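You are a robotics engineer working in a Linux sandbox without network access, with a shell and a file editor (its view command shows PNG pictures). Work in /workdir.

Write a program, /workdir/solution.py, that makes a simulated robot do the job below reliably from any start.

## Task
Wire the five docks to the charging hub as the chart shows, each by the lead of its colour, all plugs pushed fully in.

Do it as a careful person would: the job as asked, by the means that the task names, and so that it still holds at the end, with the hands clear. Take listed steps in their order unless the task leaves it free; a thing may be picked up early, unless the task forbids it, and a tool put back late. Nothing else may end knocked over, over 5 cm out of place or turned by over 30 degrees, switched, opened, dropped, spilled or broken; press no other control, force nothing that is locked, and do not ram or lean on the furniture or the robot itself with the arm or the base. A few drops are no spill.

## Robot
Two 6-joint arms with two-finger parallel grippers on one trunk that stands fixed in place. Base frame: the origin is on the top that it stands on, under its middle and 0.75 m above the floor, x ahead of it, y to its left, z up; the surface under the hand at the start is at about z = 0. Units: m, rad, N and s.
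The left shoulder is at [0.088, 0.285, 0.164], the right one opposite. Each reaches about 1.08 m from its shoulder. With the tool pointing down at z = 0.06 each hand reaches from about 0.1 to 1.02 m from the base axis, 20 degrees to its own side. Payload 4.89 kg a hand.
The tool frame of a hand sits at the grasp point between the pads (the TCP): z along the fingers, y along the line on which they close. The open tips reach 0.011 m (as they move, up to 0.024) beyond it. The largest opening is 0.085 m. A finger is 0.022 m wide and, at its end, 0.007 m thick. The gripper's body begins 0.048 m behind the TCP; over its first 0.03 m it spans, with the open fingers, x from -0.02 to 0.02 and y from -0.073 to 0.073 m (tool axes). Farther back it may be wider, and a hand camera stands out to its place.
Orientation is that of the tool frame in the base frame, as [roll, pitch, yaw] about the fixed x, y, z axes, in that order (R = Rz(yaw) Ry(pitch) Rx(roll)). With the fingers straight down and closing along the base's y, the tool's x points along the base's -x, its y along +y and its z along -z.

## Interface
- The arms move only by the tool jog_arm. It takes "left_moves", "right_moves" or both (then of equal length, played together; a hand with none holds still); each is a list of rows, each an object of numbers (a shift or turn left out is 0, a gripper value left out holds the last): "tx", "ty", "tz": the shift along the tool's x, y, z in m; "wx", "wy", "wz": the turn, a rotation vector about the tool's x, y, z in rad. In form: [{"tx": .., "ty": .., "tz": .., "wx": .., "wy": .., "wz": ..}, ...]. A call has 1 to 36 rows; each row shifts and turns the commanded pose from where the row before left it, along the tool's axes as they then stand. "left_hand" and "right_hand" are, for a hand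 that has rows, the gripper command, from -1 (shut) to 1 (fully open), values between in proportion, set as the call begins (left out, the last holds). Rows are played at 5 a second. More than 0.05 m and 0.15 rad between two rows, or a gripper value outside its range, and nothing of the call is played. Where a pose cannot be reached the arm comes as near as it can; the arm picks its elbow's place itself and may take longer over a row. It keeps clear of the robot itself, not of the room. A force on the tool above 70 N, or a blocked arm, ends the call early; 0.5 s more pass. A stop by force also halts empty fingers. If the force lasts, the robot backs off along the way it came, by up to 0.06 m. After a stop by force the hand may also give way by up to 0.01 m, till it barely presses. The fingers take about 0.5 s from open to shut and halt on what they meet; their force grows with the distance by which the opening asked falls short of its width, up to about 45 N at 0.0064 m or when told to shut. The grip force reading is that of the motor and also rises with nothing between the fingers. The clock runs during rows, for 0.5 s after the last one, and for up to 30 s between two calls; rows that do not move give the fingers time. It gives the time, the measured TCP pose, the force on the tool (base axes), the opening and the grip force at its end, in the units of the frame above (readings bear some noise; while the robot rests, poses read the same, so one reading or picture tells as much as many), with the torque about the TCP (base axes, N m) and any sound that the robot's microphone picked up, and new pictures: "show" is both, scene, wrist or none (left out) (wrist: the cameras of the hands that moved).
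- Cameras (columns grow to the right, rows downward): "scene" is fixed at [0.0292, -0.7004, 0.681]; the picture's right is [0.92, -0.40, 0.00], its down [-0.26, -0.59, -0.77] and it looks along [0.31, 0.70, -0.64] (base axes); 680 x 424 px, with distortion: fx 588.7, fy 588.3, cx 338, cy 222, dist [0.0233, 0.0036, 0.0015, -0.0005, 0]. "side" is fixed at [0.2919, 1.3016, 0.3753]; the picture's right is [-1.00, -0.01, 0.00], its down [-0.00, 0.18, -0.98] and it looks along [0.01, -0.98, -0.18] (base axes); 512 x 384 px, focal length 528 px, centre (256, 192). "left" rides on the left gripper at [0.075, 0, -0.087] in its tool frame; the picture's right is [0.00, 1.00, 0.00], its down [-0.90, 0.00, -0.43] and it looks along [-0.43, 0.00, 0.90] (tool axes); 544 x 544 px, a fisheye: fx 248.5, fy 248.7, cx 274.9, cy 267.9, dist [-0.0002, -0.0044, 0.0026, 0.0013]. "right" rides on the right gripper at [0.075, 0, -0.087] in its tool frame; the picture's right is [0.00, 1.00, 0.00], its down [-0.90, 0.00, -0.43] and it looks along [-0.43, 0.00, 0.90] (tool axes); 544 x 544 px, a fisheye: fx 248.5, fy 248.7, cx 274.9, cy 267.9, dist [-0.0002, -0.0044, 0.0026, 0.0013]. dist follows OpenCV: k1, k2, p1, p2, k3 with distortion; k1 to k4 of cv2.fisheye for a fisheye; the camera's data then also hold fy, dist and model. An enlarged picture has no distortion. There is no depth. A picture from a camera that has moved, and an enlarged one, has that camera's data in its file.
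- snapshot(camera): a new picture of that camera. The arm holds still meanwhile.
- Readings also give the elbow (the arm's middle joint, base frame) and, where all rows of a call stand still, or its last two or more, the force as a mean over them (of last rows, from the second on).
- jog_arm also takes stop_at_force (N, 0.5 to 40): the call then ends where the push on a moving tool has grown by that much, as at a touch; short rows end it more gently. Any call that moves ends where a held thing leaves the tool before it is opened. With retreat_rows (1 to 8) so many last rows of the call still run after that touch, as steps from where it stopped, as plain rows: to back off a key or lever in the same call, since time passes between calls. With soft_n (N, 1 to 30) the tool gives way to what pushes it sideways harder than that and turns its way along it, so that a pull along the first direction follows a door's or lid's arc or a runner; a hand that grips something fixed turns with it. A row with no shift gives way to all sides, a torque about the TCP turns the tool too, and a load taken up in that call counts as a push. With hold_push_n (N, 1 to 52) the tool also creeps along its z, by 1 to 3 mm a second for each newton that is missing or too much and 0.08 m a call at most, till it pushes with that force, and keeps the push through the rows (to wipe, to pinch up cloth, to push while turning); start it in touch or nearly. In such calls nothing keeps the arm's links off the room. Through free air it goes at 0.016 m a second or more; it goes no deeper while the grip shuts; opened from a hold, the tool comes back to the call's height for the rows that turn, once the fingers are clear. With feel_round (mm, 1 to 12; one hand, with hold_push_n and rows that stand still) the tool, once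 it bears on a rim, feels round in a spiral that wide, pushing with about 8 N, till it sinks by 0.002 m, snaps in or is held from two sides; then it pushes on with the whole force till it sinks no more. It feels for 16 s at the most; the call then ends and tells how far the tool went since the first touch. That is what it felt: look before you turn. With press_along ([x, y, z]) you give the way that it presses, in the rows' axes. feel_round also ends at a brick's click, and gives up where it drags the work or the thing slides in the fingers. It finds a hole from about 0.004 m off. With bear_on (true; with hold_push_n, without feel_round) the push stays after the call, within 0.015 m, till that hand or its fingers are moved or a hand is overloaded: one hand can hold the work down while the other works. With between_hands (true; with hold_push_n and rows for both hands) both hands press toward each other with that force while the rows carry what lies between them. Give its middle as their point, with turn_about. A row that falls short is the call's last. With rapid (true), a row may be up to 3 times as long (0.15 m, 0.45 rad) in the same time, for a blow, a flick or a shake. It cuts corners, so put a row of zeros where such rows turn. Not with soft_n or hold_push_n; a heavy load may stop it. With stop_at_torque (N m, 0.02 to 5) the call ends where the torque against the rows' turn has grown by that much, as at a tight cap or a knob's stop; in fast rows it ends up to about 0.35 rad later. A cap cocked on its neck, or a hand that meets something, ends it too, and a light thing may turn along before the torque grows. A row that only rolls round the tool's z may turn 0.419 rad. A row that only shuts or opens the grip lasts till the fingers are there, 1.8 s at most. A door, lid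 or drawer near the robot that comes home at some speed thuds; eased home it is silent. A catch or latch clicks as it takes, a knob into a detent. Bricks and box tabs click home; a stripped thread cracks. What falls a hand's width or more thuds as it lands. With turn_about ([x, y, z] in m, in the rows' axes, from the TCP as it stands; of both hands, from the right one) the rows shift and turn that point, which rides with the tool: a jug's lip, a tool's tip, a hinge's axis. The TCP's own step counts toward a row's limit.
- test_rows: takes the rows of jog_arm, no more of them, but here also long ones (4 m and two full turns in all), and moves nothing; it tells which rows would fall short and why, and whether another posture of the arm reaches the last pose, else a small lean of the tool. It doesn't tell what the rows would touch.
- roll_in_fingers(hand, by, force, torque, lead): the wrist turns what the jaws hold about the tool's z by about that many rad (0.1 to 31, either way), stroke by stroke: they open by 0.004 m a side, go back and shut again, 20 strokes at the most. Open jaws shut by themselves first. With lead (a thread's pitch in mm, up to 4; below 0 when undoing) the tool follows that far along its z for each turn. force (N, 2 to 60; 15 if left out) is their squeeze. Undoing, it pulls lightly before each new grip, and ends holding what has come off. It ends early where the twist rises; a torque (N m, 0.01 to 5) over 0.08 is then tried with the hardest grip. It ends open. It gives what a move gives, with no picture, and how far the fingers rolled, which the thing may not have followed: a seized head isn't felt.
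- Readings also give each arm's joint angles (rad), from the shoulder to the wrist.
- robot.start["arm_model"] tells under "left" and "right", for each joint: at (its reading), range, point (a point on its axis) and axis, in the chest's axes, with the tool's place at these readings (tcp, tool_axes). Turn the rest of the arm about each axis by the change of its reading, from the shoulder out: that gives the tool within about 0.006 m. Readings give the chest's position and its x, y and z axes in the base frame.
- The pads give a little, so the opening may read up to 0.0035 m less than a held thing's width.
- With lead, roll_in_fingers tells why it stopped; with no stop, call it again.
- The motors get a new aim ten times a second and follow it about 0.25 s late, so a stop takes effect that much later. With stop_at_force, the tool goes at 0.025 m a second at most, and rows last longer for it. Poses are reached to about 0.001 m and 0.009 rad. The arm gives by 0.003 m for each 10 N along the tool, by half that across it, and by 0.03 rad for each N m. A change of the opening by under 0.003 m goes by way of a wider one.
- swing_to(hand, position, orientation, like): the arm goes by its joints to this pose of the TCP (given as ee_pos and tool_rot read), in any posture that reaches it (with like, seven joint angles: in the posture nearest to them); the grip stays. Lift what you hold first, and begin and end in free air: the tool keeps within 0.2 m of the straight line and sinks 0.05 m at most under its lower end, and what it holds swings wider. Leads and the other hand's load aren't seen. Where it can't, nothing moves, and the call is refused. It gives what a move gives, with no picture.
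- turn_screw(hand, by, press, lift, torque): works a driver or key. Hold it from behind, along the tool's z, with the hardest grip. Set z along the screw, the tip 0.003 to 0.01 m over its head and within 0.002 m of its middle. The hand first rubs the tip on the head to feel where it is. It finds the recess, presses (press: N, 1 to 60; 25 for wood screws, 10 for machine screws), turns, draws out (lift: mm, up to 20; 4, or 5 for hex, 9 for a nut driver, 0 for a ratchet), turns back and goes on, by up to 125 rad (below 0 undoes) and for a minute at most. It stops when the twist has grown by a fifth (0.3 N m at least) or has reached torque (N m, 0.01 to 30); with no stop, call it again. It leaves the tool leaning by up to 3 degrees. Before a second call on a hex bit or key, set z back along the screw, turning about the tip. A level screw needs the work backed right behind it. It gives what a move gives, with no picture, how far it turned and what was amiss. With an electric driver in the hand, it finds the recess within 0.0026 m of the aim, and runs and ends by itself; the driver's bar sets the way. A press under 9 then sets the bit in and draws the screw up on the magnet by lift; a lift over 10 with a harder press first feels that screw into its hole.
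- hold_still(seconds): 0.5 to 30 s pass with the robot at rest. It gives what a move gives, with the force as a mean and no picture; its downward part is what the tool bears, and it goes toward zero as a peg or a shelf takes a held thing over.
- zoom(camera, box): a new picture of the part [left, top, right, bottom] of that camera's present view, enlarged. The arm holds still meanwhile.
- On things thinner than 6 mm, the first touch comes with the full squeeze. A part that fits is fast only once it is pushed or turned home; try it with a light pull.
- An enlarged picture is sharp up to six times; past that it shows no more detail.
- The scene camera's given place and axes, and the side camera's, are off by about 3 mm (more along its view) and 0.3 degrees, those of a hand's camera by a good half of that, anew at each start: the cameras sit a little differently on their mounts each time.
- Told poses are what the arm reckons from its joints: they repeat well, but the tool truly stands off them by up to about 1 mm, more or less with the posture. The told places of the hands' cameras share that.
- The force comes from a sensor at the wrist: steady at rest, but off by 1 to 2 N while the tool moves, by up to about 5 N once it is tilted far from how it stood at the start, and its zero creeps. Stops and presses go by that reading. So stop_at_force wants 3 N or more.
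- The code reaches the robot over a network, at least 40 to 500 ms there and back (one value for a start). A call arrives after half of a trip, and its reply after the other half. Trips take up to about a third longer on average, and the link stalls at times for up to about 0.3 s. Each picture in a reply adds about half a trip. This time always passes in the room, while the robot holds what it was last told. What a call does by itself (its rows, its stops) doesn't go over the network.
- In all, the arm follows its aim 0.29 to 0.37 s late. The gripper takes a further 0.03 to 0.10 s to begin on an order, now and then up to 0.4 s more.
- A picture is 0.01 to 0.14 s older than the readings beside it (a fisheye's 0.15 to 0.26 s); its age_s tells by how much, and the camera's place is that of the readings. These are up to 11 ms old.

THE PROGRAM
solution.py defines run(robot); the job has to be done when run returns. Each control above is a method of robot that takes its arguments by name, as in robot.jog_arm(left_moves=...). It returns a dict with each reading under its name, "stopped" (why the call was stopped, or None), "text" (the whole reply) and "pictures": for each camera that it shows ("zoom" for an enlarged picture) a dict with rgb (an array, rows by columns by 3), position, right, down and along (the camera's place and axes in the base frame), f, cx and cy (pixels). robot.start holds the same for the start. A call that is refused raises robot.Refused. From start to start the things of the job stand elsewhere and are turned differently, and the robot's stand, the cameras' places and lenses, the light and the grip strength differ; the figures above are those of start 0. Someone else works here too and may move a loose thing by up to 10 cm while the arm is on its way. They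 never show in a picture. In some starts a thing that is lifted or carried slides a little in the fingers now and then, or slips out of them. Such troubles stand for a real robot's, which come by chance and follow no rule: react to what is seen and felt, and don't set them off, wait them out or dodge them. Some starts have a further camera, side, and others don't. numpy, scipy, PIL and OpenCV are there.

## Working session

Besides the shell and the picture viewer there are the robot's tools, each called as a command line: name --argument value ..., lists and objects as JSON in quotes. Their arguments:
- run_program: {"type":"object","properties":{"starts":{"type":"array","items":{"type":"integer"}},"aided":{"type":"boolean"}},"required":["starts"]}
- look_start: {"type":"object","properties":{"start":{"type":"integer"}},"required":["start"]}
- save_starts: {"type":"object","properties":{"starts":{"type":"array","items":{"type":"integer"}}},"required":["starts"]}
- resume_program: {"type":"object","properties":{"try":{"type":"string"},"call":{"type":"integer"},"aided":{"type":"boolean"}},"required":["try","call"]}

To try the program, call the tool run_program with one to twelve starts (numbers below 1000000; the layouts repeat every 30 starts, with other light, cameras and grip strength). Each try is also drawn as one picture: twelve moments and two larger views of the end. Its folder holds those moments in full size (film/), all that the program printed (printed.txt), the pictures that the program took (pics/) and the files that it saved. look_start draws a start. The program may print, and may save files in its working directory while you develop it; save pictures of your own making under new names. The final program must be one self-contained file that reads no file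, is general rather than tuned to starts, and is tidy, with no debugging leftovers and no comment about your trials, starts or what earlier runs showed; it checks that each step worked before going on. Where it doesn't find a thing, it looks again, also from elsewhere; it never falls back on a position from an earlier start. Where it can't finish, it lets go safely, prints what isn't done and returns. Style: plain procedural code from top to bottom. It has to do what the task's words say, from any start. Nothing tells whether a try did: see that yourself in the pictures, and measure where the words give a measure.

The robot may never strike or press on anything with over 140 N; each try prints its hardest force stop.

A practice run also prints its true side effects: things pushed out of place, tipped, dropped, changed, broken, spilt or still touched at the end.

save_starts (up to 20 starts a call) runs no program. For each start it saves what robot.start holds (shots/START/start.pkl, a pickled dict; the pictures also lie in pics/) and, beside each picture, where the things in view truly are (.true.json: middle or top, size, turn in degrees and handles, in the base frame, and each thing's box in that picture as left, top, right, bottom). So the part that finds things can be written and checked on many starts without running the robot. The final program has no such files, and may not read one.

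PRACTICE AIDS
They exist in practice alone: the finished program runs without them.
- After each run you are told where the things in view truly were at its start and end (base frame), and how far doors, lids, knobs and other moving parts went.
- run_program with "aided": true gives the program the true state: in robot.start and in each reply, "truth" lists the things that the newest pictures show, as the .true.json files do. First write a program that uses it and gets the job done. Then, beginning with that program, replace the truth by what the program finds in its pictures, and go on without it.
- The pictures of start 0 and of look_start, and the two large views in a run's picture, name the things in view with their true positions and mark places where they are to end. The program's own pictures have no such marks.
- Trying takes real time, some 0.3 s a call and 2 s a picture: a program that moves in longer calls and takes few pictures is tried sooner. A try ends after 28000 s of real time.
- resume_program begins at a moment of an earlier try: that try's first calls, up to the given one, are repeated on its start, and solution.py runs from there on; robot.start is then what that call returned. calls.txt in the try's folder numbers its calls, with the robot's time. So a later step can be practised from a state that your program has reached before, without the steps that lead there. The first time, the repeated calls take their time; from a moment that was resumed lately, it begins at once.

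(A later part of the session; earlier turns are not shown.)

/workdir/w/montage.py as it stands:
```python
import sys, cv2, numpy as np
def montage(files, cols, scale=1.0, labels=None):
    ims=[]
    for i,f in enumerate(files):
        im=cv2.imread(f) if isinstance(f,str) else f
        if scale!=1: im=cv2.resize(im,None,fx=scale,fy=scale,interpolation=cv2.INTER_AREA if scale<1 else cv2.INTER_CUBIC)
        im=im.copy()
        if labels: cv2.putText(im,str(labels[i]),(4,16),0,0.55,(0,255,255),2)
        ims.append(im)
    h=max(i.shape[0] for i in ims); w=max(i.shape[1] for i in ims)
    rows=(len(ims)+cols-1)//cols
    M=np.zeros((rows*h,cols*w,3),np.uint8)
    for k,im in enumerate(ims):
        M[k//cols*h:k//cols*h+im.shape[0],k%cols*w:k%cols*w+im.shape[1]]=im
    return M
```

run_program --starts '[1,4,9,10,12,14,15,16,22,23,25,29]' --aided true

```text
start 1: the program ran to its end; ended at 19 s after 11 calls; force stops 0; side effects: none; picture: runs/008_start1/film.png
truly, at the start (base frame, m): red charging lead middle [0.312, 0.207, 0.002]; red wide plug middle [0.238, 0.133, 0.005], turned 147.0 degrees; red small plug middle [0.275, 0.11, 0.004], turned 147.0 degrees; blue charging lead middle [0.182, 0.112, 0.002]; blue wide plug middle [0.191, 0.008, 0.005], turned -163.0 degrees; blue small plug middle [0.233, 0.02, 0.006], turned -163.0 degrees; green charging lead middle [0.223, -0.411, 0.002]; green wide plug middle [0.176, -0.317, 0.005], turned 14.0 degrees; green small plug middle [0.219, -0.307, 0.004], turned 14.0 degrees; yellow charging lead middle [0.428, 0.172, 0.002]; yellow wide plug middle [0.39, 0.076, 0.005], turned 168.0 degrees; yellow small plug middle [0.433, 0.066, 0.006], turned 168.0 degrees; white charging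 lead middle [0.295, -0.341, 0.002]; white wide plug middle [0.262, -0.241, 0.005], turned 7.0 degrees; white small plug middle [0.305, -0.237, 0.004], turned 7.0 degrees; docked phone middle [0.548, 0.17, 0.105], turned -90.0 degrees
truly, at the end (base frame, m): red charging lead middle [0.312, 0.207, 0.002]; red wide plug middle [0.238, 0.133, 0.005], turned 147.0 degrees; red small plug middle [0.275, 0.11, 0.004], turned 147.0 degrees; blue charging lead middle [0.182, 0.112, 0.002]; blue wide plug middle [0.191, 0.008, 0.005], turned -163.0 degrees; blue small plug middle [0.233, 0.02, 0.006], turned -163.0 degrees; green charging lead middle [0.223, -0.411, 0.002]; green wide plug middle [0.176, -0.317, 0.005], turned 14.0 degrees; green small plug middle [0.219, -0.307, 0.004], turned 14.0 degrees; yellow charging lead middle [0.428, 0.172, 0.002]; yellow wide plug middle [0.39, 0.076, 0.005], turned 168.0 degrees; yellow small plug middle [0.433, 0.066, 0.006], turned 168.0 degrees; white charging lead middle [0.295, -0.341, 0.002]; white wide plug middle [0.262, -0.241, 0.005], turned 7.0 degrees; white small plug middle [0.305, -0.237, 0.004], turned 7.0 degrees; docked phone middle [0.548, 0.17, 0.105], turned -90.0 degrees
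{'left': (array([ 0.0751,  0.0003, -0.0871]), array([[-0.0014,  1.    , -0.0015],
       [-0.9032, -0.002 , -0.4291],
       [-0.4291,  0.0008,  0.9032]])), 'right': (array([ 0.0744,  0.0002, -0.0869]), array([[-0.001 ,  1.    , -0.0007],
       [-0.9031, -0.0012, -0.4294],
       [-0.4294,  0.0002,  0.9031]]))}
  [1] t=2.7 left n=9 [0.4198 0.5598 0.3602] [  0.2  -0.1 180. ] F=[0.5, -0.6, 0.5] w=0.0851  
  [2] t=5.7 right n=10 [0.4042 0.0002 0.3328] [  0.2  -0.1 179.9] F=[0.1, 0.3, -0.1] w=0.0851  
  [3] snapshot {'camera': 'right'} ['taken']
  [4] t=7.9 right n=4 [ 0.3498 -0.1401  0.2566] [  -0.2   14.9 -180. ] F=[0.2, 0.3, -0.2] w=0.0851  
  [5] snapshot {'camera': 'right'} ['taken']
  [6] t=11.4 right n=10 [ 0.4442 -0.0007  0.3114] [   0.4  -54.8 -179.9] F=[1.1, -2.3, 0.4] w=0.0851  
  [7] snapshot {'camera': 'right'} ['taken']
  [8] zoom {'camera': 'right', 'box': [118, 34, 434, 349]} ['0.51 times; it has an f, cx and cy of its own']
  [9] t=15.7 right n=12 [ 0.4192 -0.5588  0.3603] [ -0.4  -0.1 180. ] F=[0.5, 0.1, -0.5] w=0.0851  
  [10] t=18.7 left n=10 [0.3495 0.1401 0.2565] [ -0.2  14.9 179.9] F=[1.0, 0.3, -0.8] w=0.0851  
  [11] snapshot {'camera': 'left'} ['taken']

start 4: the program ran to its end; ended at 18 s after 11 calls; force stops 0; side effects: none; picture: runs/008_start4/film.png
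truly, at the start (base frame, m): red charging lead middle [0.021, 0.159, 0.002]; red wide plug middle [0.068, 0.065, 0.005], turned -141.0 degrees; red small plug middle [0.102, 0.093, 0.004], turned -141.0 degrees; blue charging lead middle [0.178, 0.216, 0.002]; blue wide plug middle [0.201, 0.113, 0.005], turned -155.0 degrees; blue small plug middle [0.241, 0.132, 0.006], turned -155.0 degrees; green charging lead middle [0.146, -0.183, 0.002]; green wide plug middle [0.148, -0.078, 0.005], turned -13.0 degrees; green small plug middle [0.191, -0.089, 0.004], turned -13.0 degrees; yellow charging lead middle [0.337, 0.287, 0.002]; yellow wide plug middle [0.337, 0.181, 0.005], turned -168.0 degrees; yellow small plug middle [0.38, 0.19, 0.006], turned -168.0 degrees; white charging lead middle [0.245, -0.28, 0.002]; white wide plug middle [0.228, -0.176, 0.005], turned -3.0 degrees; white small plug middle [0.272, -0.18, 0.004], turned -3.0 degrees; docked phone middle [0.498, 0.27, 0.105], turned -90.0 degrees
truly, at the end (base frame, m): red charging lead middle [0.021, 0.159, 0.002]; red wide plug middle [0.068, 0.065, 0.005], turned -141.0 degrees; red small plug middle [0.102, 0.093, 0.004], turned -141.0 degrees; blue charging lead middle [0.178, 0.216, 0.002]; blue wide plug middle [0.201, 0.113, 0.005], turned -155.0 degrees; blue small plug middle [0.241, 0.132, 0.006], turned -155.0 degrees; green charging lead middle [0.146, -0.183, 0.002]; green wide plug middle [0.148, -0.078, 0.005], turned -13.0 degrees; green small plug middle [0.191, -0.089, 0.004], turned -13.0 degrees; yellow charging lead middle [0.337, 0.287, 0.002]; yellow wide plug middle [0.337, 0.181, 0.005], turned -168.0 degrees; yellow small plug middle [0.38, 0.19, 0.006], turned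 -168.0 degrees; white charging lead middle [0.245, -0.28, 0.002]; white wide plug middle [0.228, -0.176, 0.005], turned -3.0 degrees; white small plug middle [0.272, -0.18, 0.004], turned -3.0 degrees; docked wand middle [0.498, 0.135, 0.093], turned -90.0 degrees
{'left': (array([ 0.0746, -0.0002, -0.0866]), array([[ 0.0005,  1.    ,  0.0017],
       [-0.9034,  0.0012, -0.4289],
       [-0.4289, -0.0014,  0.9034]])), 'right': (array([ 0.0753, -0.0008, -0.0868]), array([[-0.0003,  1.    ,  0.0029],
       [-0.9034,  0.001 , -0.429 ],
       [-0.429 , -0.0027,  0.9034]]))}
  [1] t=2.2 left n=7 [0.4193 0.5598 0.3599] [   0.2   -0.2 -180. ] F=[0.1, -0.4, -0.4] w=0.0851  
  [2] t=4.0 right n=4 [0.405  0.0011 0.3334] [   0.1   -0.2 -180. ] F=[0.7, -0.5, 0.2] w=0.0851  
  [3] snapshot {'camera': 'right'} ['taken']
  [4] t=6.2 right n=4 [ 0.3495 -0.1396  0.2567] [ -0.1  15.1 179.9] F=[1.2, 1.1, -0.4] w=0.0851  
  [5] snapshot {'camera': 'right'} ['taken']
  [6] t=9.6 right n=10 [0.4443 0.0009 0.3123] [   0.1  -54.7 -180. ] F=[-1.6, -0.7, 0.8] w=0.0851  
  [7] snapshot {'camera': 'right'} ['taken']
  [8] zoom {'camera': 'right', 'box': [118, 34, 433, 350]} ['0.51 times; it has an f, cx and cy of its own']
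  [9] t=13.8 right n=12 [ 0.4192 -0.5593  0.3609] [ -0.3  -0.4 180. ] F=[-0.9, -0.3, 0.1] w=0.0851  
  [10] t=16.9 left n=10 [0.3496 0.1399 0.2576] [  0.   14.9 179.9] F=[0.2, 1.3, -0.2] w=0.0851  
  [11] snapshot {'camera': 'left'} ['taken']

start 9: the program ran to its end; ended at 20 s after 11 calls; force stops 0; side effects: none; picture: runs/008_start9/film.png
truly, at the start (base frame, m): red charging lead middle [0.185, 0.28, 0.003]; red wide plug middle [0.167, 0.177, 0.005], turned -177.0 degrees; red small plug middle [0.211, 0.18, 0.004], turned -178.0 degrees; blue charging lead middle [0.147, 0.195, 0.002]; blue wide plug middle [0.173, 0.093, 0.005], turned -154.0 degrees; blue small plug middle [0.212, 0.112, 0.006], turned -154.0 degrees; green charging lead middle [0.228, -0.177, 0.002]; green wide plug middle [0.156, -0.104, 0.005], turned 40.0 degrees; green small plug middle [0.191, -0.077, 0.004], turned 40.0 degrees; yellow charging lead middle [0.312, 0.282, 0.002]; yellow wide plug middle [0.282, 0.182, 0.005], turned 175.0 degrees; yellow small plug middle [0.325, 0.178, 0.006], turned 175.0 degrees; white charging lead middle [0.351, -0.322, 0.002]; white wide plug middle [0.29, -0.237, 0.005], turned 24.0 degrees; white small plug middle [0.33, -0.22, 0.004], turned 24.0 degrees; charging chart middle [0.681, -0.042, 0.133], turned -88.0 degrees
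truly, at the end (base frame, m): red charging lead middle [0.185, 0.28, 0.003]; red wide plug middle [0.167, 0.177, 0.005], turned -177.0 degrees; red small plug middle [0.211, 0.18, 0.004], turned -178.0 degrees; blue charging lead middle [0.147, 0.195, 0.002]; blue wide plug middle [0.173, 0.093, 0.005], turned -154.0 degrees; blue small plug middle [0.212, 0.112, 0.006], turned -154.0 degrees; green charging lead middle [0.228, -0.177, 0.002]; green wide plug middle [0.156, -0.104, 0.005], turned 40.0 degrees; green small plug middle [0.191, -0.077, 0.004], turned 40.0 degrees; yellow charging lead middle [0.312, 0.282, 0.002]; yellow wide plug middle [0.282, 0.182, 0.005], turned 175.0 degrees; yellow small plug middle [0.325, 0.178, 0.006], turned 175.0 degrees; white charging lead middle [0.351, -0.322, 0.002]; white wide plug middle [0.29, -0.237, 0.005], turned 24.0 degrees; white small plug middle [0.33, -0.22, 0.004], turned 24.0 degrees; docked wand middle [0.498, 0.135, 0.093], turned -90.0 degrees
{'left': (array([ 0.0751, -0.0005, -0.0866]), array([[-0.0005,  1.    , -0.001 ],
       [-0.9032, -0.0009, -0.4293],
       [-0.4293,  0.0007,  0.9032]])), 'right': (array([ 0.076 ,  0.    , -0.0873]), array([[ 0.0006,  1.    ,  0.0002],
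       [-0.9034,  0.0006, -0.4287],
       [-0.4287,  0.0001,  0.9034]]))}
  [1] t=2.1 left n=6 [0.4196 0.5599 0.3602] [  0.2  -0.1 180. ] F=[0.1, 0.4, 0.0] w=0.0851  
  [2] t=4.3 right n=5 [ 0.4057 -0.      0.3327] [ -0.   -0.  179.9] F=[0.5, -0.2, -0.2] w=0.0851  
  [3] snapshot {'camera': 'right'} ['taken']
  [4] t=7.0 right n=4 [ 0.3506 -0.1401  0.2558] [ -0.3  14.9 179.9] F=[0.1, -0.1, 0.6] w=0.0851  
  [5] snapshot {'camera': 'right'} ['taken']
  [6] t=10.8 right n=10 [0.4449 0.0004 0.3133] [ -0.2 -54.7 179.9] F=[2.0, -0.6, -2.5] w=0.0851  
  [7] snapshot {'camera': 'right'} ['taken']
  [8] zoom {'camera': 'right', 'box': [117, 34, 432, 349]} ['0.51 times; it has an f, cx and cy of its own']
  [9] t=15.6 right n=12 [ 0.4201 -0.5597  0.3603] [  -0.4   -0.2 -179.9] F=[0.3, 0.1, -0.3] w=0.0851  
  [10] t=18.9 left n=10 [0.3494 0.1418 0.2566] [ -0.4  15.  179.9] F=[-0.3, 0.1, -0.2] w=0.0851  
  [11] snapshot {'camera': 'left'} ['taken']

start 10: the program ran to its end; ended at 20 s after 11 calls; force stops 0; side effects: none; picture: runs/008_start10/film.png
truly, at the start (base frame, m): red charging lead middle [0.117, 0.206, 0.002]; red wide plug middle [0.104, 0.101, 0.005], turned -175.0 degrees; red small plug middle [0.148, 0.106, 0.004], turned -175.0 degrees; blue charging lead middle [0.252, 0.174, 0.002]; blue wide plug middle [0.221, 0.073, 0.005], turned 175.0 degrees; blue small plug middle [0.264, 0.069, 0.006], turned 175.0 degrees; green charging lead middle [0.104, -0.237, 0.002]; green wide plug middle [0.133, -0.135, 0.005], turned -28.0 degrees; green small plug middle [0.171, -0.157, 0.004], turned -28.0 degrees; yellow charging lead middle [0.384, 0.276, 0.002]; yellow wide plug middle [0.34, 0.183, 0.005], turned 162.0 degrees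; yellow small plug middle [0.381, 0.169, 0.006], turned 162.0 degrees; white charging lead middle [0.367, -0.321, 0.002]; white wide plug middle [0.3, -0.244, 0.005], turned 36.0 degrees; white small plug middle [0.336, -0.219, 0.004], turned 36.0 degrees; docked reader middle [0.498, -0.32, 0.093], turned -90.0 degrees
truly, at the end (base frame, m): red charging lead middle [0.117, 0.206, 0.002]; red wide plug middle [0.104, 0.101, 0.005], turned -175.0 degrees; red small plug middle [0.148, 0.106, 0.004], turned -175.0 degrees; blue charging lead middle [0.252, 0.174, 0.002]; blue wide plug middle [0.221, 0.073, 0.005], turned 175.0 degrees; blue small plug middle [0.264, 0.069, 0.006], turned 175.0 degrees; green charging lead middle [0.104, -0.237, 0.002]; green wide plug middle [0.133, -0.135, 0.005], turned -28.0 degrees; green small plug middle [0.171, -0.157, 0.004], turned -28.0 degrees; yellow charging lead middle [0.384, 0.276, 0.002]; yellow wide plug middle [0.34, 0.183, 0.005], turned 162.0 degrees; yellow small plug middle [0.381, 0.169, 0.006], turned 162.0 degrees; white charging lead middle [0.367, -0.321, 0.002]; white wide plug middle [0.3, -0.244, 0.005], turned 36.0 degrees; white small plug middle [0.336, -0.219, 0.004], turned 36.0 degrees; docked wand middle [0.498, 0.085, 0.093], turned -90.0 degrees
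{'left': (array([ 0.0751,  0.0007, -0.0866]), array([[-0.0005,  1.    , -0.0006],
       [-0.9024, -0.0008, -0.431 ],
       [-0.431 ,  0.0004,  0.9024]])), 'right': (array([ 0.074 , -0.0003, -0.0871]), array([[-0.0013,  1.    , -0.0002],
       [-0.9028, -0.0013, -0.4301],
       [-0.4301, -0.0004,  0.9028]]))}
  [1] t=2.2 left n=7 [0.4195 0.5604 0.3602] [   0.2   -0.2 -179.9] F=[0.2, -1.0, -0.6] w=0.0853  
  [2] t=4.9 right n=8 [0.404  0.0001 0.3333] [   0.1   -0.  -180. ] F=[0.4, -0.2, -0.3] w=0.0853  
  [3] snapshot {'camera': 'right'} ['taken']
  [4] t=7.2 right n=4 [ 0.3488 -0.1402  0.2574] [ -0.2  14.8 179.9] F=[1.1, 0.7, -0.2] w=0.0853  
  [5] snapshot {'camera': 'right'} ['taken']
  [6] t=10.7 right n=10 [0.444  0.0003 0.3112] [   0.2  -54.6 -179.9] F=[-2.3, -2.2, 2.1] w=0.0853  
  [7] snapshot {'camera': 'right'} ['taken']
  [8] zoom {'camera': 'right', 'box': [118, 34, 433, 350]} ['0.51 times; it has an f, cx and cy of its own']
  [9] t=15.2 right n=12 [ 0.4195 -0.5601  0.3608] [  -0.3   -0.1 -179.8] F=[0.2, 0.5, 0.4] w=0.0853  
  [10] t=19.0 left n=10 [0.3508 0.1386 0.2565] [  0.1  15.1 179.9] F=[-0.2, -0.6, -0.4] w=0.0853  
  [11] snapshot {'camera': 'left'} ['taken']

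start 12: the program ran to its end; ended at 16 s after 11 calls; force stops 0; side effects: none; picture: runs/008_start12/film.png
truly, at the start (base frame, m): red charging lead middle [0.1, 0.241, 0.004]; red wide plug middle [0.078, 0.136, 0.005], turned -16.0 degrees; red small plug middle [0.107, 0.153, 0.004], turned 14.0 degrees; blue charging lead middle [0.191, 0.227, 0.002]; blue wide plug middle [0.176, 0.127, 0.005], turned -178.0 degrees; blue small plug middle [0.214, 0.123, 0.006], turned -179.0 degrees; green charging lead middle [0.206, -0.314, 0.002]; green wide plug middle [0.155, -0.222, 0.005], turned 17.0 degrees; green small plug middle [0.197, -0.211, 0.004], turned 17.0 degrees; yellow charging lead middle [0.272, 0.283, 0.002]; yellow wide plug middle [0.299, 0.181, 0.005], turned -153.0 degrees; yellow small plug middle [0.338, 0.201, 0.006], turned -153.0 degrees; white charging lead middle [0.333, -0.289, 0.002]; white wide plug middle [0.31, -0.186, 0.005], turned 1.0 degrees; white small plug middle [0.354, -0.187, 0.004], turned 1.0 degrees; docked torch middle [0.498, -0.135, 0.088], turned -90.0 degrees
truly, at the end (base frame, m): red charging lead middle [0.1, 0.241, 0.004]; red wide plug middle [0.078, 0.136, 0.005], turned -16.0 degrees; red small plug middle [0.107, 0.153, 0.004], turned 14.0 degrees; blue charging lead middle [0.191, 0.227, 0.002]; blue wide plug middle [0.176, 0.127, 0.005], turned -178.0 degrees; blue small plug middle [0.214, 0.123, 0.006], turned -179.0 degrees; green charging lead middle [0.206, -0.314, 0.002]; green wide plug middle [0.155, -0.222, 0.005], turned 17.0 degrees; green small plug middle [0.197, -0.211, 0.004], turned 17.0 degrees; yellow charging lead middle [0.272, 0.283, 0.002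]; yellow wide plug middle [0.299, 0.181, 0.005], turned -153.0 degrees; yellow small plug middle [0.338, 0.201, 0.006], turned -153.0 degrees; white charging lead middle [0.333, -0.289, 0.002]; white wide plug middle [0.31, -0.186, 0.005], turned 1.0 degrees; white small plug middle [0.354, -0.187, 0.004], turned 1.0 degrees; docked wand middle [0.498, 0.135, 0.093], turned -90.0 degrees
{'left': (array([ 0.0755,  0.0005, -0.0866]), array([[-0.0029,  1.    , -0.0002],
       [-0.9027, -0.0027, -0.4302],
       [-0.4302, -0.0011,  0.9027]])), 'right': (array([ 0.0739,  0.0005, -0.0869]), array([[-0.0018,  1.    , -0.0012],
       [-0.9024, -0.0022, -0.4307],
       [-0.4307,  0.0003,  0.9024]]))}
  [1] t=2.3 left n=7 [0.4191 0.5602 0.3601] [   0.1   -0.1 -180. ] F=[0.0, 0.6, -0.5] w=0.0851  
  [2] t=4.2 right n=5 [ 0.4037 -0.0004  0.3333] [ -0.   -0.1 179.9] F=[0.1, -0.4, -0.2] w=0.0851  
  [3] snapshot {'camera': 'right'} ['taken']
  [4] t=6.0 right n=4 [ 0.3491 -0.1402  0.2567] [ -0.1  14.9 180. ] F=[0.6, 0.0, 0.2] w=0.0851  
  [5] snapshot {'camera': 'right'} ['taken']
  [6] t=9.0 right n=10 [ 0.4433 -0.0007  0.3114] [ -0.1 -55.2 179.7] F=[-1.6, -0.2, 0.6] w=0.0851  
  [7] snapshot {'camera': 'right'} ['taken']
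  [8] zoom {'camera': 'right', 'box': [117, 32, 433, 348]} ['0.51 times; it has an f, cx and cy of its own']
  [9] t=12.7 right n=12 [ 0.4196 -0.5595  0.3604] [  -0.2   -0.2 -179.8] F=[0.0, 0.3, -0.1] w=0.0851  
  [10] t=15.7 left n=10 [0.3495 0.14   0.2568] [  0.1  14.9 179.9] F=[-0.2, 0.9, 0.7] w=0.0851  
  [11] snapshot {'camera': 'left'} ['taken']

start 14: the program ran to its end; ended at 16 s after 11 calls; force stops 0; side effects: none; picture: runs/008_start14/film.png
truly, at the start (base frame, m): red charging lead middle [0.122, 0.166, 0.002]; red wide plug middle [0.116, 0.061, 0.005], turned -171.0 degrees; red small plug middle [0.159, 0.069, 0.004], turned -171.0 degrees; blue charging lead middle [0.274, 0.16, 0.002]; blue wide plug middle [0.246, 0.058, 0.005], turned 176.0 degrees; blue small plug middle [0.289, 0.055, 0.006], turned 176.0 degrees; green charging lead middle [0.232, -0.209, 0.006]; green wide plug middle [0.158, -0.137, 0.005], turned 33.0 degrees; green small plug middle [0.195, -0.114, 0.004], turned 34.0 degrees; yellow charging lead middle [0.412, 0.246, 0.002]; yellow wide plug middle [0.386, 0.144, 0.005], turned 177.0 degrees; yellow small plug middle [0.429, 0.142, 0.006], turned 177.0 degrees; white charging lead middle [0.226, -0.285, 0.002]; white wide plug middle [0.262, -0.186, 0.005], turned -32.0 degrees; white small plug middle [0.299, -0.211, 0.004], turned -32.0 degrees; docked phone middle [0.548, 0.22, 0.105], turned -90.0 degrees
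truly, at the end (base frame, m): red charging lead middle [0.122, 0.166, 0.002]; red wide plug middle [0.116, 0.061, 0.005], turned -171.0 degrees; red small plug middle [0.159, 0.069, 0.004], turned -171.0 degrees; blue charging lead middle [0.274, 0.16, 0.002]; blue wide plug middle [0.246, 0.058, 0.005], turned 176.0 degrees; blue small plug middle [0.289, 0.055, 0.006], turned 176.0 degrees; green charging lead middle [0.232, -0.209, 0.006]; green wide plug middle [0.158, -0.137, 0.005], turned 33.0 degrees; green small plug middle [0.195, -0.114, 0.004], turned 34.0 degrees; yellow charging lead middle [0.412, 0.246, 0.002]; yellow wide plug middle [0.386, 0.144, 0.005], turned 177.0 degrees; yellow small plug middle [0.429, 0.142, 0.006], turned 177.0 degrees; white charging lead middle [0.226, -0.285, 0.002]; white wide plug middle [0.262, -0.186, 0.005], turned -32.0 degrees; white small plug middle [0.299, -0.211, 0.004], turned -32.0 degrees; docked wand middle [0.548, 0.085, 0.093], turned -90.0 degrees
{'left': (array([ 0.0751,  0.0004, -0.0865]), array([[-0.0009,  1.    , -0.0012],
       [-0.9025, -0.0013, -0.4309],
       [-0.4309,  0.0007,  0.9025]])), 'right': (array([ 0.0737, -0.0002, -0.087 ]), array([[-0.0002,  1.    , -0.0005],
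       [-0.9022, -0.0004, -0.4313],
       [-0.4313,  0.0004,  0.9022]]))}
  [1] t=2.2 left n=7 [0.42   0.5598 0.361 ] [   0.2   -0.1 -180. ] F=[0.5, 0.2, -0.4] w=0.0853  
  [2] t=4.0 right n=5 [0.4031 0.0005 0.3325] [  0.2  -0.1 180. ] F=[-0.3, -0.9, 0.5] w=0.0853  
  [3] snapshot {'camera': 'right'} ['taken']
  [4] t=5.8 right n=4 [ 0.3484 -0.1394  0.2567] [ -0.2  14.9 180. ] F=[-0.3, -0.1, 0.7] w=0.0853  
  [5] snapshot {'camera': 'right'} ['taken']
  [6] t=8.8 right n=10 [0.4432 0.0002 0.311 ] [ -0.1 -54.9 179.9] F=[-1.2, -0.8, 0.7] w=0.0853  
  [7] snapshot {'camera': 'right'} ['taken']
  [8] zoom {'camera': 'right', 'box': [117, 33, 432, 349]} ['0.51 times; it has an f, cx and cy of its own']
  [9] t=12.5 right n=12 [ 0.4199 -0.5602  0.3605] [ -0.4  -0.3 180. ] F=[-0.3, -0.4, 0.3] w=0.0853  
  [10] t=15.3 left n=10 [0.3492 0.1402 0.257 ] [ -0.2  14.8 179.8] F=[-0.5, -0.5, 0.3] w=0.0853  
  [11] snapshot {'camera': 'left'} ['taken']

start 15: the program ran to its end; ended at 17 s after 11 calls; force stops 0; side effects: none; picture: runs/008_start15/film.png
truly, at the start (base frame, m): red charging lead middle [0.068, 0.217, 0.002]; red wide plug middle [0.02, 0.124, 0.005], turned 165.0 degrees; red small plug middle [0.062, 0.113, 0.004], turned 165.0 degrees; blue charging lead middle [0.138, 0.182, 0.002]; blue wide plug middle [0.126, 0.078, 0.005], turned -174.0 degrees; blue small plug middle [0.17, 0.082, 0.006], turned -174.0 degrees; green charging lead middle [0.226, -0.229, 0.002]; green wide plug middle [0.178, -0.136, 0.005], turned 15.0 degrees; green small plug middle [0.221, -0.125, 0.004], turned 15.0 degrees; yellow charging lead middle [0.283, 0.289, 0.002]; yellow wide plug middle [0.249, 0.19, 0.005], turned 173.0 degrees; yellow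 small plug middle [0.293, 0.184, 0.006], turned 173.0 degrees; white charging lead middle [0.151, -0.225, 0.002]; white wide plug middle [0.091, -0.139, 0.005], turned 23.0 degrees; white small plug middle [0.132, -0.123, 0.004], turned 23.0 degrees; docked phone middle [0.448, 0.27, 0.105], turned -90.0 degrees
truly, at the end (base frame, m): red charging lead middle [0.068, 0.217, 0.002]; red wide plug middle [0.02, 0.124, 0.005], turned 165.0 degrees; red small plug middle [0.062, 0.113, 0.004], turned 165.0 degrees; blue charging lead middle [0.138, 0.182, 0.002]; blue wide plug middle [0.126, 0.078, 0.005], turned -174.0 degrees; blue small plug middle [0.17, 0.082, 0.006], turned -174.0 degrees; green charging lead middle [0.226, -0.229, 0.002]; green wide plug middle [0.178, -0.136, 0.005], turned 15.0 degrees; green small plug middle [0.221, -0.125, 0.004], turned 15.0 degrees; yellow charging lead middle [0.283, 0.289, 0.002]; yellow wide plug middle [0.249, 0.19, 0.005], turned 173.0 degrees; yellow small plug middle [0.293, 0.184, 0.006], turned 173.0 degrees; white charging lead middle [0.151, -0.225, 0.002]; white wide plug middle [0.091, -0.139, 0.005], turned 23.0 degrees; white small plug middle [0.132, -0.123, 0.004], turned 23.0 degrees; docked wand middle [0.448, 0.135, 0.093], turned -90.0 degrees
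{'left': (array([ 0.0749, -0.0004, -0.0871]), array([[ 0.0003,  1.    ,  0.0006],
       [-0.9043,  0.0006, -0.427 ],
       [-0.427 , -0.0003,  0.9043]])), 'right': (array([ 0.0759,  0.0008, -0.0869]), array([[-0.0018,  1.    ,  0.0009],
       [-0.9037, -0.0012, -0.4281],
       [-0.4281, -0.0015,  0.9037]]))}
  [1] t=2.1 left n=6 [0.42   0.5595 0.3606] [   0.1   -0.2 -179.9] F=[0.3, -0.3, -0.2] w=0.085  
  [2] t=3.8 right n=4 [ 0.4057 -0.0008  0.3327] [  0.1  -0.2 179.9] F=[0.1, -0.1, -0.7] w=0.085  
  [3] snapshot {'camera': 'right'} ['taken']
  [4] t=6.0 right n=4 [ 0.3506 -0.1409  0.2562] [ -0.2  14.9 180. ] F=[-0.9, -1.3, -0.1] w=0.085  
  [5] snapshot {'camera': 'right'} ['taken']
  [6] t=9.5 right n=10 [ 0.4449 -0.0004  0.3129] [ -0.3 -54.9 179.7] F=[0.1, 3.3, -0.3] w=0.085  
  [7] snapshot {'camera': 'right'} ['taken']
  [8] zoom {'camera': 'right', 'box': [117, 34, 432, 349]} ['0.51 times; it has an f, cx and cy of its own']
  [9] t=13.7 right n=12 [ 0.4185 -0.5596  0.3599] [ -0.4  -0.2 179.8] F=[-0.2, 0.1, -0.4] w=0.085  
  [10] t=16.7 left n=10 [0.3492 0.1395 0.256 ] [ -0.4  15.  180. ] F=[-0.1, -0.3, 0.2] w=0.085  
  [11] snapshot {'camera': 'left'} ['taken']

start 16: the program ran to its end; ended at 15 s after 11 calls; force stops 0; side effects: none; picture: runs/008_start16/film.png
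truly, at the start (base frame, m): red charging lead middle [0.298, 0.366, 0.002]; red wide plug middle [0.241, 0.277, 0.005], turned 159.0 degrees; red small plug middle [0.282, 0.263, 0.004], turned 157.0 degrees; blue charging lead middle [0.299, 0.209, 0.002]; blue wide plug middle [0.223, 0.135, 0.005], turned 148.0 degrees; blue small plug middle [0.26, 0.111, 0.006], turned 148.0 degrees; green charging lead middle [0.142, -0.251, 0.002]; green wide plug middle [0.154, -0.147, 0.005], turned -19.0 degrees; green small plug middle [0.195, -0.162, 0.004], turned -18.0 degrees; yellow charging lead middle [0.386, 0.323, 0.002]; yellow wide plug middle [0.361, 0.221, 0.005], turned 178.0 degrees; yellow small plug middle [0.405, 0.22, 0.006], turned 178.0 degrees; white charging lead middle [0.39, -0.238, 0.002]; white wide plug middle [0.337, -0.147, 0.005], turned 18.0 degrees; white small plug middle [0.379, -0.135, 0.004], turned 18.0 degrees; docked torch middle [0.548, -0.085, 0.088], turned -90.0 degrees
truly, at the end (base frame, m): red charging lead middle [0.298, 0.366, 0.002]; red wide plug middle [0.241, 0.277, 0.005], turned 159.0 degrees; red small plug middle [0.282, 0.263, 0.004], turned 157.0 degrees; blue charging lead middle [0.299, 0.209, 0.002]; blue wide plug middle [0.223, 0.135, 0.005], turned 148.0 degrees; blue small plug middle [0.26, 0.111, 0.006], turned 148.0 degrees; green charging lead middle [0.142, -0.251, 0.002]; green wide plug middle [0.154, -0.147, 0.005], turned -19.0 degrees; green small plug middle [0.195, -0.162, 0.004], turned -18.0 degrees; yellow charging lead middle [0.386, 0.323, 0.002]; yellow wide plug middle [0.361, 0.221, 0.005], turned 178.0 degrees; yellow small plug middle [0.405, 0.22, 0.006], turned 178.0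 degrees; white charging lead middle [0.39, -0.238, 0.002]; white wide plug middle [0.337, -0.147, 0.005], turned 18.0 degrees; white small plug middle [0.379, -0.135, 0.004], turned 18.0 degrees; docked wand middle [0.548, 0.185, 0.093], turned -90.0 degrees
{'left': (array([ 0.0746,  0.0004, -0.0867]), array([[ 0.0011,  1.    ,  0.0015],
       [-0.9027,  0.0016, -0.4302],
       [-0.4302, -0.0009,  0.9027]])), 'right': (array([ 0.0746, -0.0006, -0.087 ]), array([[ 0.0015,  1.    ,  0.0008],
       [-0.9022,  0.0016, -0.4313],
       [-0.4312, -0.0001,  0.9022]]))}
  [1] t=1.6 left n=4 [0.4198 0.56   0.36  ] [  0.1  -0.2 179.9] F=[-0.1, -0.1, -0.3] w=0.0853  
  [2] t=3.4 right n=4 [0.4043 0.0007 0.3335] [ -0.1  -0.1 179.9] F=[-0.1, 0.0, 0.0] w=0.0853  
  [3] snapshot {'camera': 'right'} ['taken']
  [4] t=5.2 right n=4 [ 0.3494 -0.1396  0.2568] [ -0.1  14.8 179.9] F=[0.2, 0.3, -0.1] w=0.0853  
  [5] snapshot {'camera': 'right'} ['taken']
  [6] t=8.3 right n=10 [0.4437 0.0004 0.3119] [ -0.1 -54.9 179.8] F=[-2.0, -2.0, -0.8] w=0.0853  
  [7] snapshot {'camera': 'right'} ['taken']
  [8] zoom {'camera': 'right', 'box': [118, 33, 433, 348]} ['0.51 times; it has an f, cx and cy of its own']
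  [9] t=12.0 right n=12 [ 0.4192 -0.5598  0.3604] [  -0.4   -0.2 -179.8] F=[0.0, 0.5, 0.1] w=0.0853  
  [10] t=14.8 left n=10 [0.349  0.1402 0.2572] [ -0.1  15.1 179.8] F=[-0.3, 1.4, 0.1] w=0.0853  
  [11] snapshot {'camera': 'left'} ['taken']

start 22: the program ran to its end; ended at 18 s after 11 calls; force stops 0; side effects: none; picture: runs/008_start22/film.png
truly, at the start (base frame, m): red charging lead middle [0.242, 0.298, 0.003]; red wide plug middle [0.22, 0.195, 0.005], turned -179.0 degrees; red small plug middle [0.264, 0.196, 0.004], turned -180.0 degrees; blue charging lead middle [0.259, 0.221, 0.002]; blue wide plug middle [0.239, 0.118, 0.005], turned -179.0 degrees; blue small plug middle [0.283, 0.118, 0.006], turned -179.0 degrees; green charging lead middle [0.272, -0.183, 0.006]; green wide plug middle [0.197, -0.111, 0.005], turned 33.0 degrees; green small plug middle [0.235, -0.088, 0.004], turned 33.0 degrees; yellow charging lead middle [0.356, 0.279, 0.002]; yellow wide plug middle [0.388, 0.178, 0.005], turned -150.0 degrees; yellow small plug middle [0.426, 0.2, 0.006], turned -150.0 degrees; white charging lead middle [0.268, -0.254, 0.002]; white wide plug middle [0.302, -0.154, 0.005], turned -31.0 degrees; white small plug middle [0.34, -0.178, 0.004], turned -31.0 degrees; docked phone middle [0.548, 0.27, 0.105], turned -90.0 degrees
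truly, at the end (base frame, m): red charging lead middle [0.242, 0.298, 0.003]; red wide plug middle [0.22, 0.195, 0.005], turned -179.0 degrees; red small plug middle [0.264, 0.196, 0.004], turned -180.0 degrees; blue charging lead middle [0.259, 0.221, 0.002]; blue wide plug middle [0.239, 0.118, 0.005], turned -179.0 degrees; blue small plug middle [0.283, 0.118, 0.006], turned -179.0 degrees; green charging lead middle [0.272, -0.183, 0.006]; green wide plug middle [0.197, -0.111, 0.005], turned 33.0 degrees; green small plug middle [0.235, -0.088, 0.004], turned 33.0 degrees; yellow charging lead middle [0.356, 0.279, 0.002]; yellow wide plug middle [0.388, 0.178, 0.005], turned -150.0 degrees; yellow small plug middle [0.426, 0.2, 0.006], turned -150.0 degrees; white charging lead middle [0.268, -0.254, 0.002]; white wide plug middle [0.302, -0.154, 0.005], turned -31.0 degrees; white small plug middle [0.34, -0.178, 0.004], turned -31.0 degrees; docked wand middle [0.548, 0.135, 0.093], turned -90.0 degrees
{'left': (array([ 0.0748,  0.0005, -0.087 ]), array([[-0.0016,  1.    , -0.0016],
       [-0.9035, -0.0021, -0.4287],
       [-0.4287,  0.0008,  0.9035]])), 'right': (array([ 0.0741, -0.0005, -0.0869]), array([[-0.0011,  1.    , -0.0024],
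       [-0.9031, -0.002 , -0.4293],
       [-0.4293,  0.0017,  0.9031]]))}
  [1] t=2.0 left n=6 [0.4199 0.5604 0.3597] [   0.2   -0.2 -179.8] F=[0.4, -0.1, -1.2] w=0.0852  
  [2] t=4.0 right n=5 [0.4037 0.0002 0.3329] [   0.    -0.1 -180. ] F=[0.4, 0.3, -0.1] w=0.0852  
  [3] snapshot {'camera': 'right'} ['taken']
  [4] t=6.4 right n=4 [ 0.3487 -0.1398  0.2569] [ -0.   14.9 180. ] F=[-0.1, 0.5, 0.1] w=0.0852  
  [5] snapshot {'camera': 'right'} ['taken']
  [6] t=9.8 right n=10 [0.4437 0.0005 0.3114] [ -0.2 -54.8 179.7] F=[2.7, -1.5, 0.7] w=0.0852  
  [7] snapshot {'camera': 'right'} ['taken']
  [8] zoom {'camera': 'right', 'box': [117, 34, 432, 349]} ['0.51 times; it has an f, cx and cy of its own']
  [9] t=14.1 right n=12 [ 0.4188 -0.5604  0.3598] [   0.    -0.  -179.9] F=[0.0, 0.0, 0.4] w=0.0852  
  [10] t=17.2 left n=10 [0.3494 0.1397 0.2566] [  -0.1   14.9 -179.8] F=[-0.2, -0.8, -0.2] w=0.0852  
  [11] snapshot {'camera': 'left'} ['taken']

start 23: the program ran to its end; ended at 21 s after 11 calls; force stops 0; side effects: none; picture: runs/008_start23/film.png
truly, at the start (base frame, m): red charging lead middle [0.247, 0.073, 0.002]; red wide plug middle [0.182, -0.01, 0.005], turned 154.0 degrees; red small plug middle [0.222, -0.028, 0.004], turned 154.0 degrees; blue charging lead middle [0.332, 0.205, 0.002]; blue wide plug middle [0.311, 0.102, 0.005], turned -179.0 degrees; blue small plug middle [0.355, 0.102, 0.006], turned -179.0 degrees; green charging lead middle [0.186, -0.319, 0.002]; green wide plug middle [0.113, -0.243, 0.005], turned 32.0 degrees; green small plug middle [0.151, -0.221, 0.004], turned 32.0 degrees; yellow charging lead middle [0.423, 0.199, 0.002]; yellow wide plug middle [0.395, 0.098, 0.005], turned 176.0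 degrees; yellow small plug middle [0.438, 0.095, 0.006], turned 176.0 degrees; white charging lead middle [0.306, -0.406, 0.002]; white wide plug middle [0.341, -0.307, 0.005], turned -31.0 degrees; white small plug middle [0.378, -0.331, 0.004], turned -31.0 degrees; docked phone middle [0.548, 0.17, 0.105], turned -90.0 degrees
truly, at the end (base frame, m): red charging lead middle [0.247, 0.073, 0.002]; red wide plug middle [0.182, -0.01, 0.005], turned 154.0 degrees; red small plug middle [0.222, -0.028, 0.004], turned 154.0 degrees; blue charging lead middle [0.332, 0.205, 0.002]; blue wide plug middle [0.311, 0.102, 0.005], turned -179.0 degrees; blue small plug middle [0.355, 0.102, 0.006], turned -179.0 degrees; green charging lead middle [0.186, -0.319, 0.002]; green wide plug middle [0.113, -0.243, 0.005], turned 32.0 degrees; green small plug middle [0.151, -0.221, 0.004], turned 32.0 degrees; yellow charging lead middle [0.423, 0.199, 0.002]; yellow wide plug middle [0.395, 0.098, 0.005], turned 176.0 degrees; yellow small plug middle [0.438, 0.095, 0.006], turned 176.0 degrees; white charging lead middle [0.306, -0.406, 0.002]; white wide plug middle [0.341, -0.307, 0.005], turned -31.0 degrees; white small plug middle [0.378, -0.331, 0.004], turned -31.0 degrees; docked phone middle [0.548, 0.17, 0.105], turned -90.0 degrees
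{'left': (array([ 0.0747,  0.0003, -0.0867]), array([[-0.0006,  1.    ,  0.0009],
       [-0.9021, -0.0001, -0.4316],
       [-0.4316, -0.001 ,  0.9021]])), 'right': (array([ 0.0744, -0.0006, -0.0871]), array([[ 0.0005,  1.    ,  0.0015],
       [-0.9027,  0.001 , -0.4303],
       [-0.4303, -0.0011,  0.9027]]))}
  [1] t=2.8 left n=10 [0.4201 0.5598 0.3593] [   0.3   -0.1 -180. ] F=[-0.1, -1.1, -1.2] w=0.0853  
  [2] t=6.0 right n=7 [0.4044 0.     0.3332] [  -0.1   -0.1 -180. ] F=[-0.3, 0.0, -0.2] w=0.0853  
  [3] snapshot {'camera': 'right'} ['taken']
  [4] t=9.1 right n=4 [ 0.349  -0.1392  0.257 ] [ -0.1  15.  180. ] F=[0.1, -0.6, -0.2] w=0.0853  
  [5] snapshot {'camera': 'right'} ['taken']
  [6] t=12.5 right n=10 [0.4442 0.0008 0.3121] [ -0.3 -54.8 179.6] F=[1.0, 0.5, -1.4] w=0.0853  
  [7] snapshot {'camera': 'right'} ['taken']
  [8] zoom {'camera': 'right', 'box': [118, 33, 433, 349]} ['0.51 times; it has an f, cx and cy of its own']
  [9] t=17.1 right n=12 [ 0.42   -0.56    0.3598] [ -0.3  -0.1 179.9] F=[-0.4, 0.4, -0.1] w=0.0853  
  [10] t=20.2 left n=10 [0.3493 0.1398 0.2561] [ -0.1  14.9 179.9] F=[0.6, -0.4, -0.8] w=0.0853  
  [11] snapshot {'camera': 'left'} ['taken']

start 25: the program ran to its end; ended at 14 s after 11 calls; force stops 0; side effects: none; picture: runs/008_start25/film.png
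truly, at the start (base frame, m): red charging lead middle [0.293, 0.385, 0.002]; red wide plug middle [0.282, 0.281, 0.005], turned -174.0 degrees; red small plug middle [0.326, 0.286, 0.004], turned -174.0 degrees; blue charging lead middle [0.238, 0.272, 0.002]; blue wide plug middle [0.25, 0.167, 0.005], turned -161.0 degrees; blue small plug middle [0.291, 0.181, 0.006], turned -162.0 degrees; green charging lead middle [0.132, -0.144, 0.002]; green wide plug middle [0.156, -0.042, 0.005], turned -25.0 degrees; green small plug middle [0.195, -0.062, 0.004], turned -25.0 degrees; yellow charging lead middle [0.42, 0.366, 0.002]; yellow wide plug middle [0.392, 0.265, 0.005], turned 177.0 degrees; yellow small plug middle [0.436, 0.262, 0.006], turned 177.0 degrees; white charging lead middle [0.354, -0.228, 0.002]; white wide plug middle [0.346, -0.123, 0.005], turned -8.0 degrees; white small plug middle [0.389, -0.13, 0.004], turned -8.0 degrees; docked torch middle [0.548, -0.085, 0.088], turned -90.0 degrees
truly, at the end (base frame, m): red charging lead middle [0.293, 0.385, 0.002]; red wide plug middle [0.282, 0.281, 0.005], turned -174.0 degrees; red small plug middle [0.326, 0.286, 0.004], turned -174.0 degrees; blue charging lead middle [0.238, 0.272, 0.002]; blue wide plug middle [0.25, 0.167, 0.005], turned -161.0 degrees; blue small plug middle [0.291, 0.181, 0.006], turned -162.0 degrees; green charging lead middle [0.132, -0.144, 0.002]; green wide plug middle [0.156, -0.042, 0.005], turned -25.0 degrees; green small plug middle [0.195, -0.062, 0.004], turned -25.0 degrees; yellow charging lead middle [0.42, 0.366, 0.002]; yellow wide plug middle [0.392, 0.265, 0.005], turned 177.0 degrees; yellow small plug middle [0.436, 0.262, 0.006], turned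 177.0 degrees; white charging lead middle [0.354, -0.228, 0.002]; white wide plug middle [0.346, -0.123, 0.005], turned -8.0 degrees; white small plug middle [0.389, -0.13, 0.004], turned -8.0 degrees; docked wand middle [0.548, 0.185, 0.093], turned -90.0 degrees
{'left': (array([ 0.0758,  0.0001, -0.0867]), array([[-0.0012,  1.    , -0.0009],
       [-0.9021, -0.0015, -0.4315],
       [-0.4315,  0.0003,  0.9021]])), 'right': (array([ 0.0741,  0.0009, -0.087 ]), array([[-0.0012,  1.    , -0.0011],
       [-0.9027, -0.0015, -0.4302],
       [-0.4302,  0.0005,  0.9027]]))}
  [1] t=1.5 left n=4 [0.4196 0.5605 0.3603] [   0.2   -0.1 -179.9] F=[0.2, 0.0, -0.2] w=0.0851  
  [2] t=3.1 right n=4 [ 0.4036 -0.0007  0.3334] [  0.1  -0.1 179.9] F=[-0.3, -0.2, -0.1] w=0.0851  
  [3] snapshot {'camera': 'right'} ['taken']
  [4] t=4.8 right n=4 [ 0.3489 -0.1412  0.2572] [  -0.5   15.  -180. ] F=[-0.2, 0.6, 0.4] w=0.0851  
  [5] snapshot {'camera': 'right'} ['taken']
  [6] t=7.7 right n=10 [ 0.4433 -0.0007  0.3119] [   0.3  -54.8 -179.9] F=[2.6, 0.2, -2.7] w=0.0851  
  [7] snapshot {'camera': 'right'} ['taken']
  [8] zoom {'camera': 'right', 'box': [118, 34, 433, 349]} ['0.51 times; it has an f, cx and cy of its own']
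  [9] t=11.1 right n=12 [ 0.4197 -0.56    0.3604] [  -0.4   -0.1 -179.8] F=[-0.1, -0.1, 0.0] w=0.0851  
  [10] t=13.9 left n=10 [0.3505 0.1398 0.2567] [ -0.4  14.9 179.9] F=[0.5, -0.2, 0.2] w=0.0851  
  [11] snapshot {'camera': 'left'} ['taken']

start 29: the program ran to its end; ended at 19 s after 11 calls; force stops 0; side effects: none; picture: runs/008_start29/film.png
truly, at the start (base frame, m): red charging lead middle [0.268, 0.119, 0.002]; red wide plug middle [0.222, 0.039, 0.005], turned 142.0 degrees; red small plug middle [0.257, 0.012, 0.004], turned 142.0 degrees; blue charging lead middle [0.327, 0.249, 0.002]; blue wide plug middle [0.305, 0.146, 0.005], turned -180.0 degrees; blue small plug middle [0.349, 0.146, 0.006], turned 180.0 degrees; green charging lead middle [0.35, -0.434, 0.002]; green wide plug middle [0.333, -0.331, 0.005], turned -3.0 degrees; green small plug middle [0.377, -0.334, 0.004], turned -3.0 degrees; yellow charging lead middle [0.417, 0.272, 0.002]; yellow wide plug middle [0.39, 0.171, 0.005], turned 177.0 degrees; yellow small plug middle [0.434, 0.168, 0.006], turned 177.0 degrees; white charging lead middle [0.188, -0.232, 0.002]; white wide plug middle [0.191, -0.127, 0.005], turned -14.0 degrees; white small plug middle [0.233, -0.139, 0.004], turned -14.0 degrees; docked torch middle [0.548, -0.185, 0.088], turned -90.0 degrees
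truly, at the end (base frame, m): red charging lead middle [0.268, 0.119, 0.002]; red wide plug middle [0.222, 0.039, 0.005], turned 142.0 degrees; red small plug middle [0.257, 0.012, 0.004], turned 142.0 degrees; blue charging lead middle [0.327, 0.249, 0.002]; blue wide plug middle [0.305, 0.146, 0.005], turned -180.0 degrees; blue small plug middle [0.349, 0.146, 0.006], turned 180.0 degrees; green charging lead middle [0.35, -0.434, 0.002]; green wide plug middle [0.333, -0.331, 0.005], turned -3.0 degrees; green small plug middle [0.377, -0.334, 0.004], turned -3.0 degrees; yellow charging lead middle [0.417, 0.272, 0.002]; yellow wide plug middle [0.39, 0.171, 0.005], turned 177.0 degrees; yellow small plug middle [0.434, 0.168, 0.006], turned 177.0 degrees; white charging lead middle [0.188, -0.232, 0.002]; white wide plug middle [0.191, -0.127, 0.005], turned -14.0 degrees; white small plug middle [0.233, -0.139, 0.004], turned -14.0 degrees; docked phone middle [0.548, 0.22, 0.105], turned -90.0 degrees
{'left': (array([ 0.075 , -0.0003, -0.0867]), array([[-0.0004,  1.    ,  0.003 ],
       [-0.9021,  0.001 , -0.4315],
       [-0.4315, -0.0028,  0.9021]])), 'right': (array([ 0.076 , -0.0002, -0.087 ]), array([[-0.0016,  1.    ,  0.0005],
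       [-0.9019, -0.0012, -0.4318],
       [-0.4318, -0.0012,  0.9019]]))}
  [1] t=2.7 left n=9 [0.4196 0.5604 0.36  ] [  0.2  -0.2 179.9] F=[0.5, -0.4, -0.1] w=0.0853  
  [2] t=4.8 right n=6 [0.4056 0.001  0.3336] [  0.1  -0.1 179.9] F=[1.2, -1.1, -0.9] w=0.0853  
  [3] snapshot {'camera': 'right'} ['taken']
  [4] t=7.1 right n=4 [ 0.3503 -0.1393  0.2558] [  -0.5   14.9 -180. ] F=[-0.4, -1.3, -0.2] w=0.0853  
  [5] snapshot {'camera': 'right'} ['taken']
  [6] t=10.6 right n=10 [0.4442 0.0011 0.3132] [ -0.4 -55.  179.6] F=[3.9, -1.5, 0.8] w=0.0853  
  [7] snapshot {'camera': 'right'} ['taken']
  [8] zoom {'camera': 'right', 'box': [117, 33, 432, 348]} ['0.51 times; it has an f, cx and cy of its own']
  [9] t=15.1 right n=12 [ 0.4192 -0.5595  0.3602] [  -0.2   -0.2 -180. ] F=[1.1, -0.6, 0.1] w=0.0853  
  [10] t=18.1 left n=10 [0.3497 0.1408 0.2572] [ -0.2  15.2 179.8] F=[0.1, -0.5, -0.6] w=0.0853  
  [11] snapshot {'camera': 'left'} ['taken']
```

```bash
cd /workdir/w; ls ../runs/008_start1 ../runs/008_start1/pics | head -40; python3 -c "
from montage import *
import glob
S=[1,4,9,10,12,14,15,16,22,23,25,29]
def f(s,i): return [x for x in sorted(glob.glob(f'../runs/008_start{s}/pics/*.png')) if '000_' not in x][i]
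cv2.imwrite('m.png',montage([f(s,0) for s in S],4,0.75,S))
cv2.imwrite('m2.png',montage([f(s,3) for s in S],4,0.7,S))
"
```

```text
../runs/008_start1:
calls.txt
film
film.png
pics
printed.txt
solution.py
truth.jsonl

../runs/008_start1/pics:
000_left.json
000_left.png
000_right.json
000_right.png
000_scene.json
000_scene.png
000_side.json
000_side.png
004_right.json
004_right.png
006_right.json
006_right.png
009_right.json
009_right.png
010_zoom.json
010_zoom.png
014_left.json
014_left.png
```

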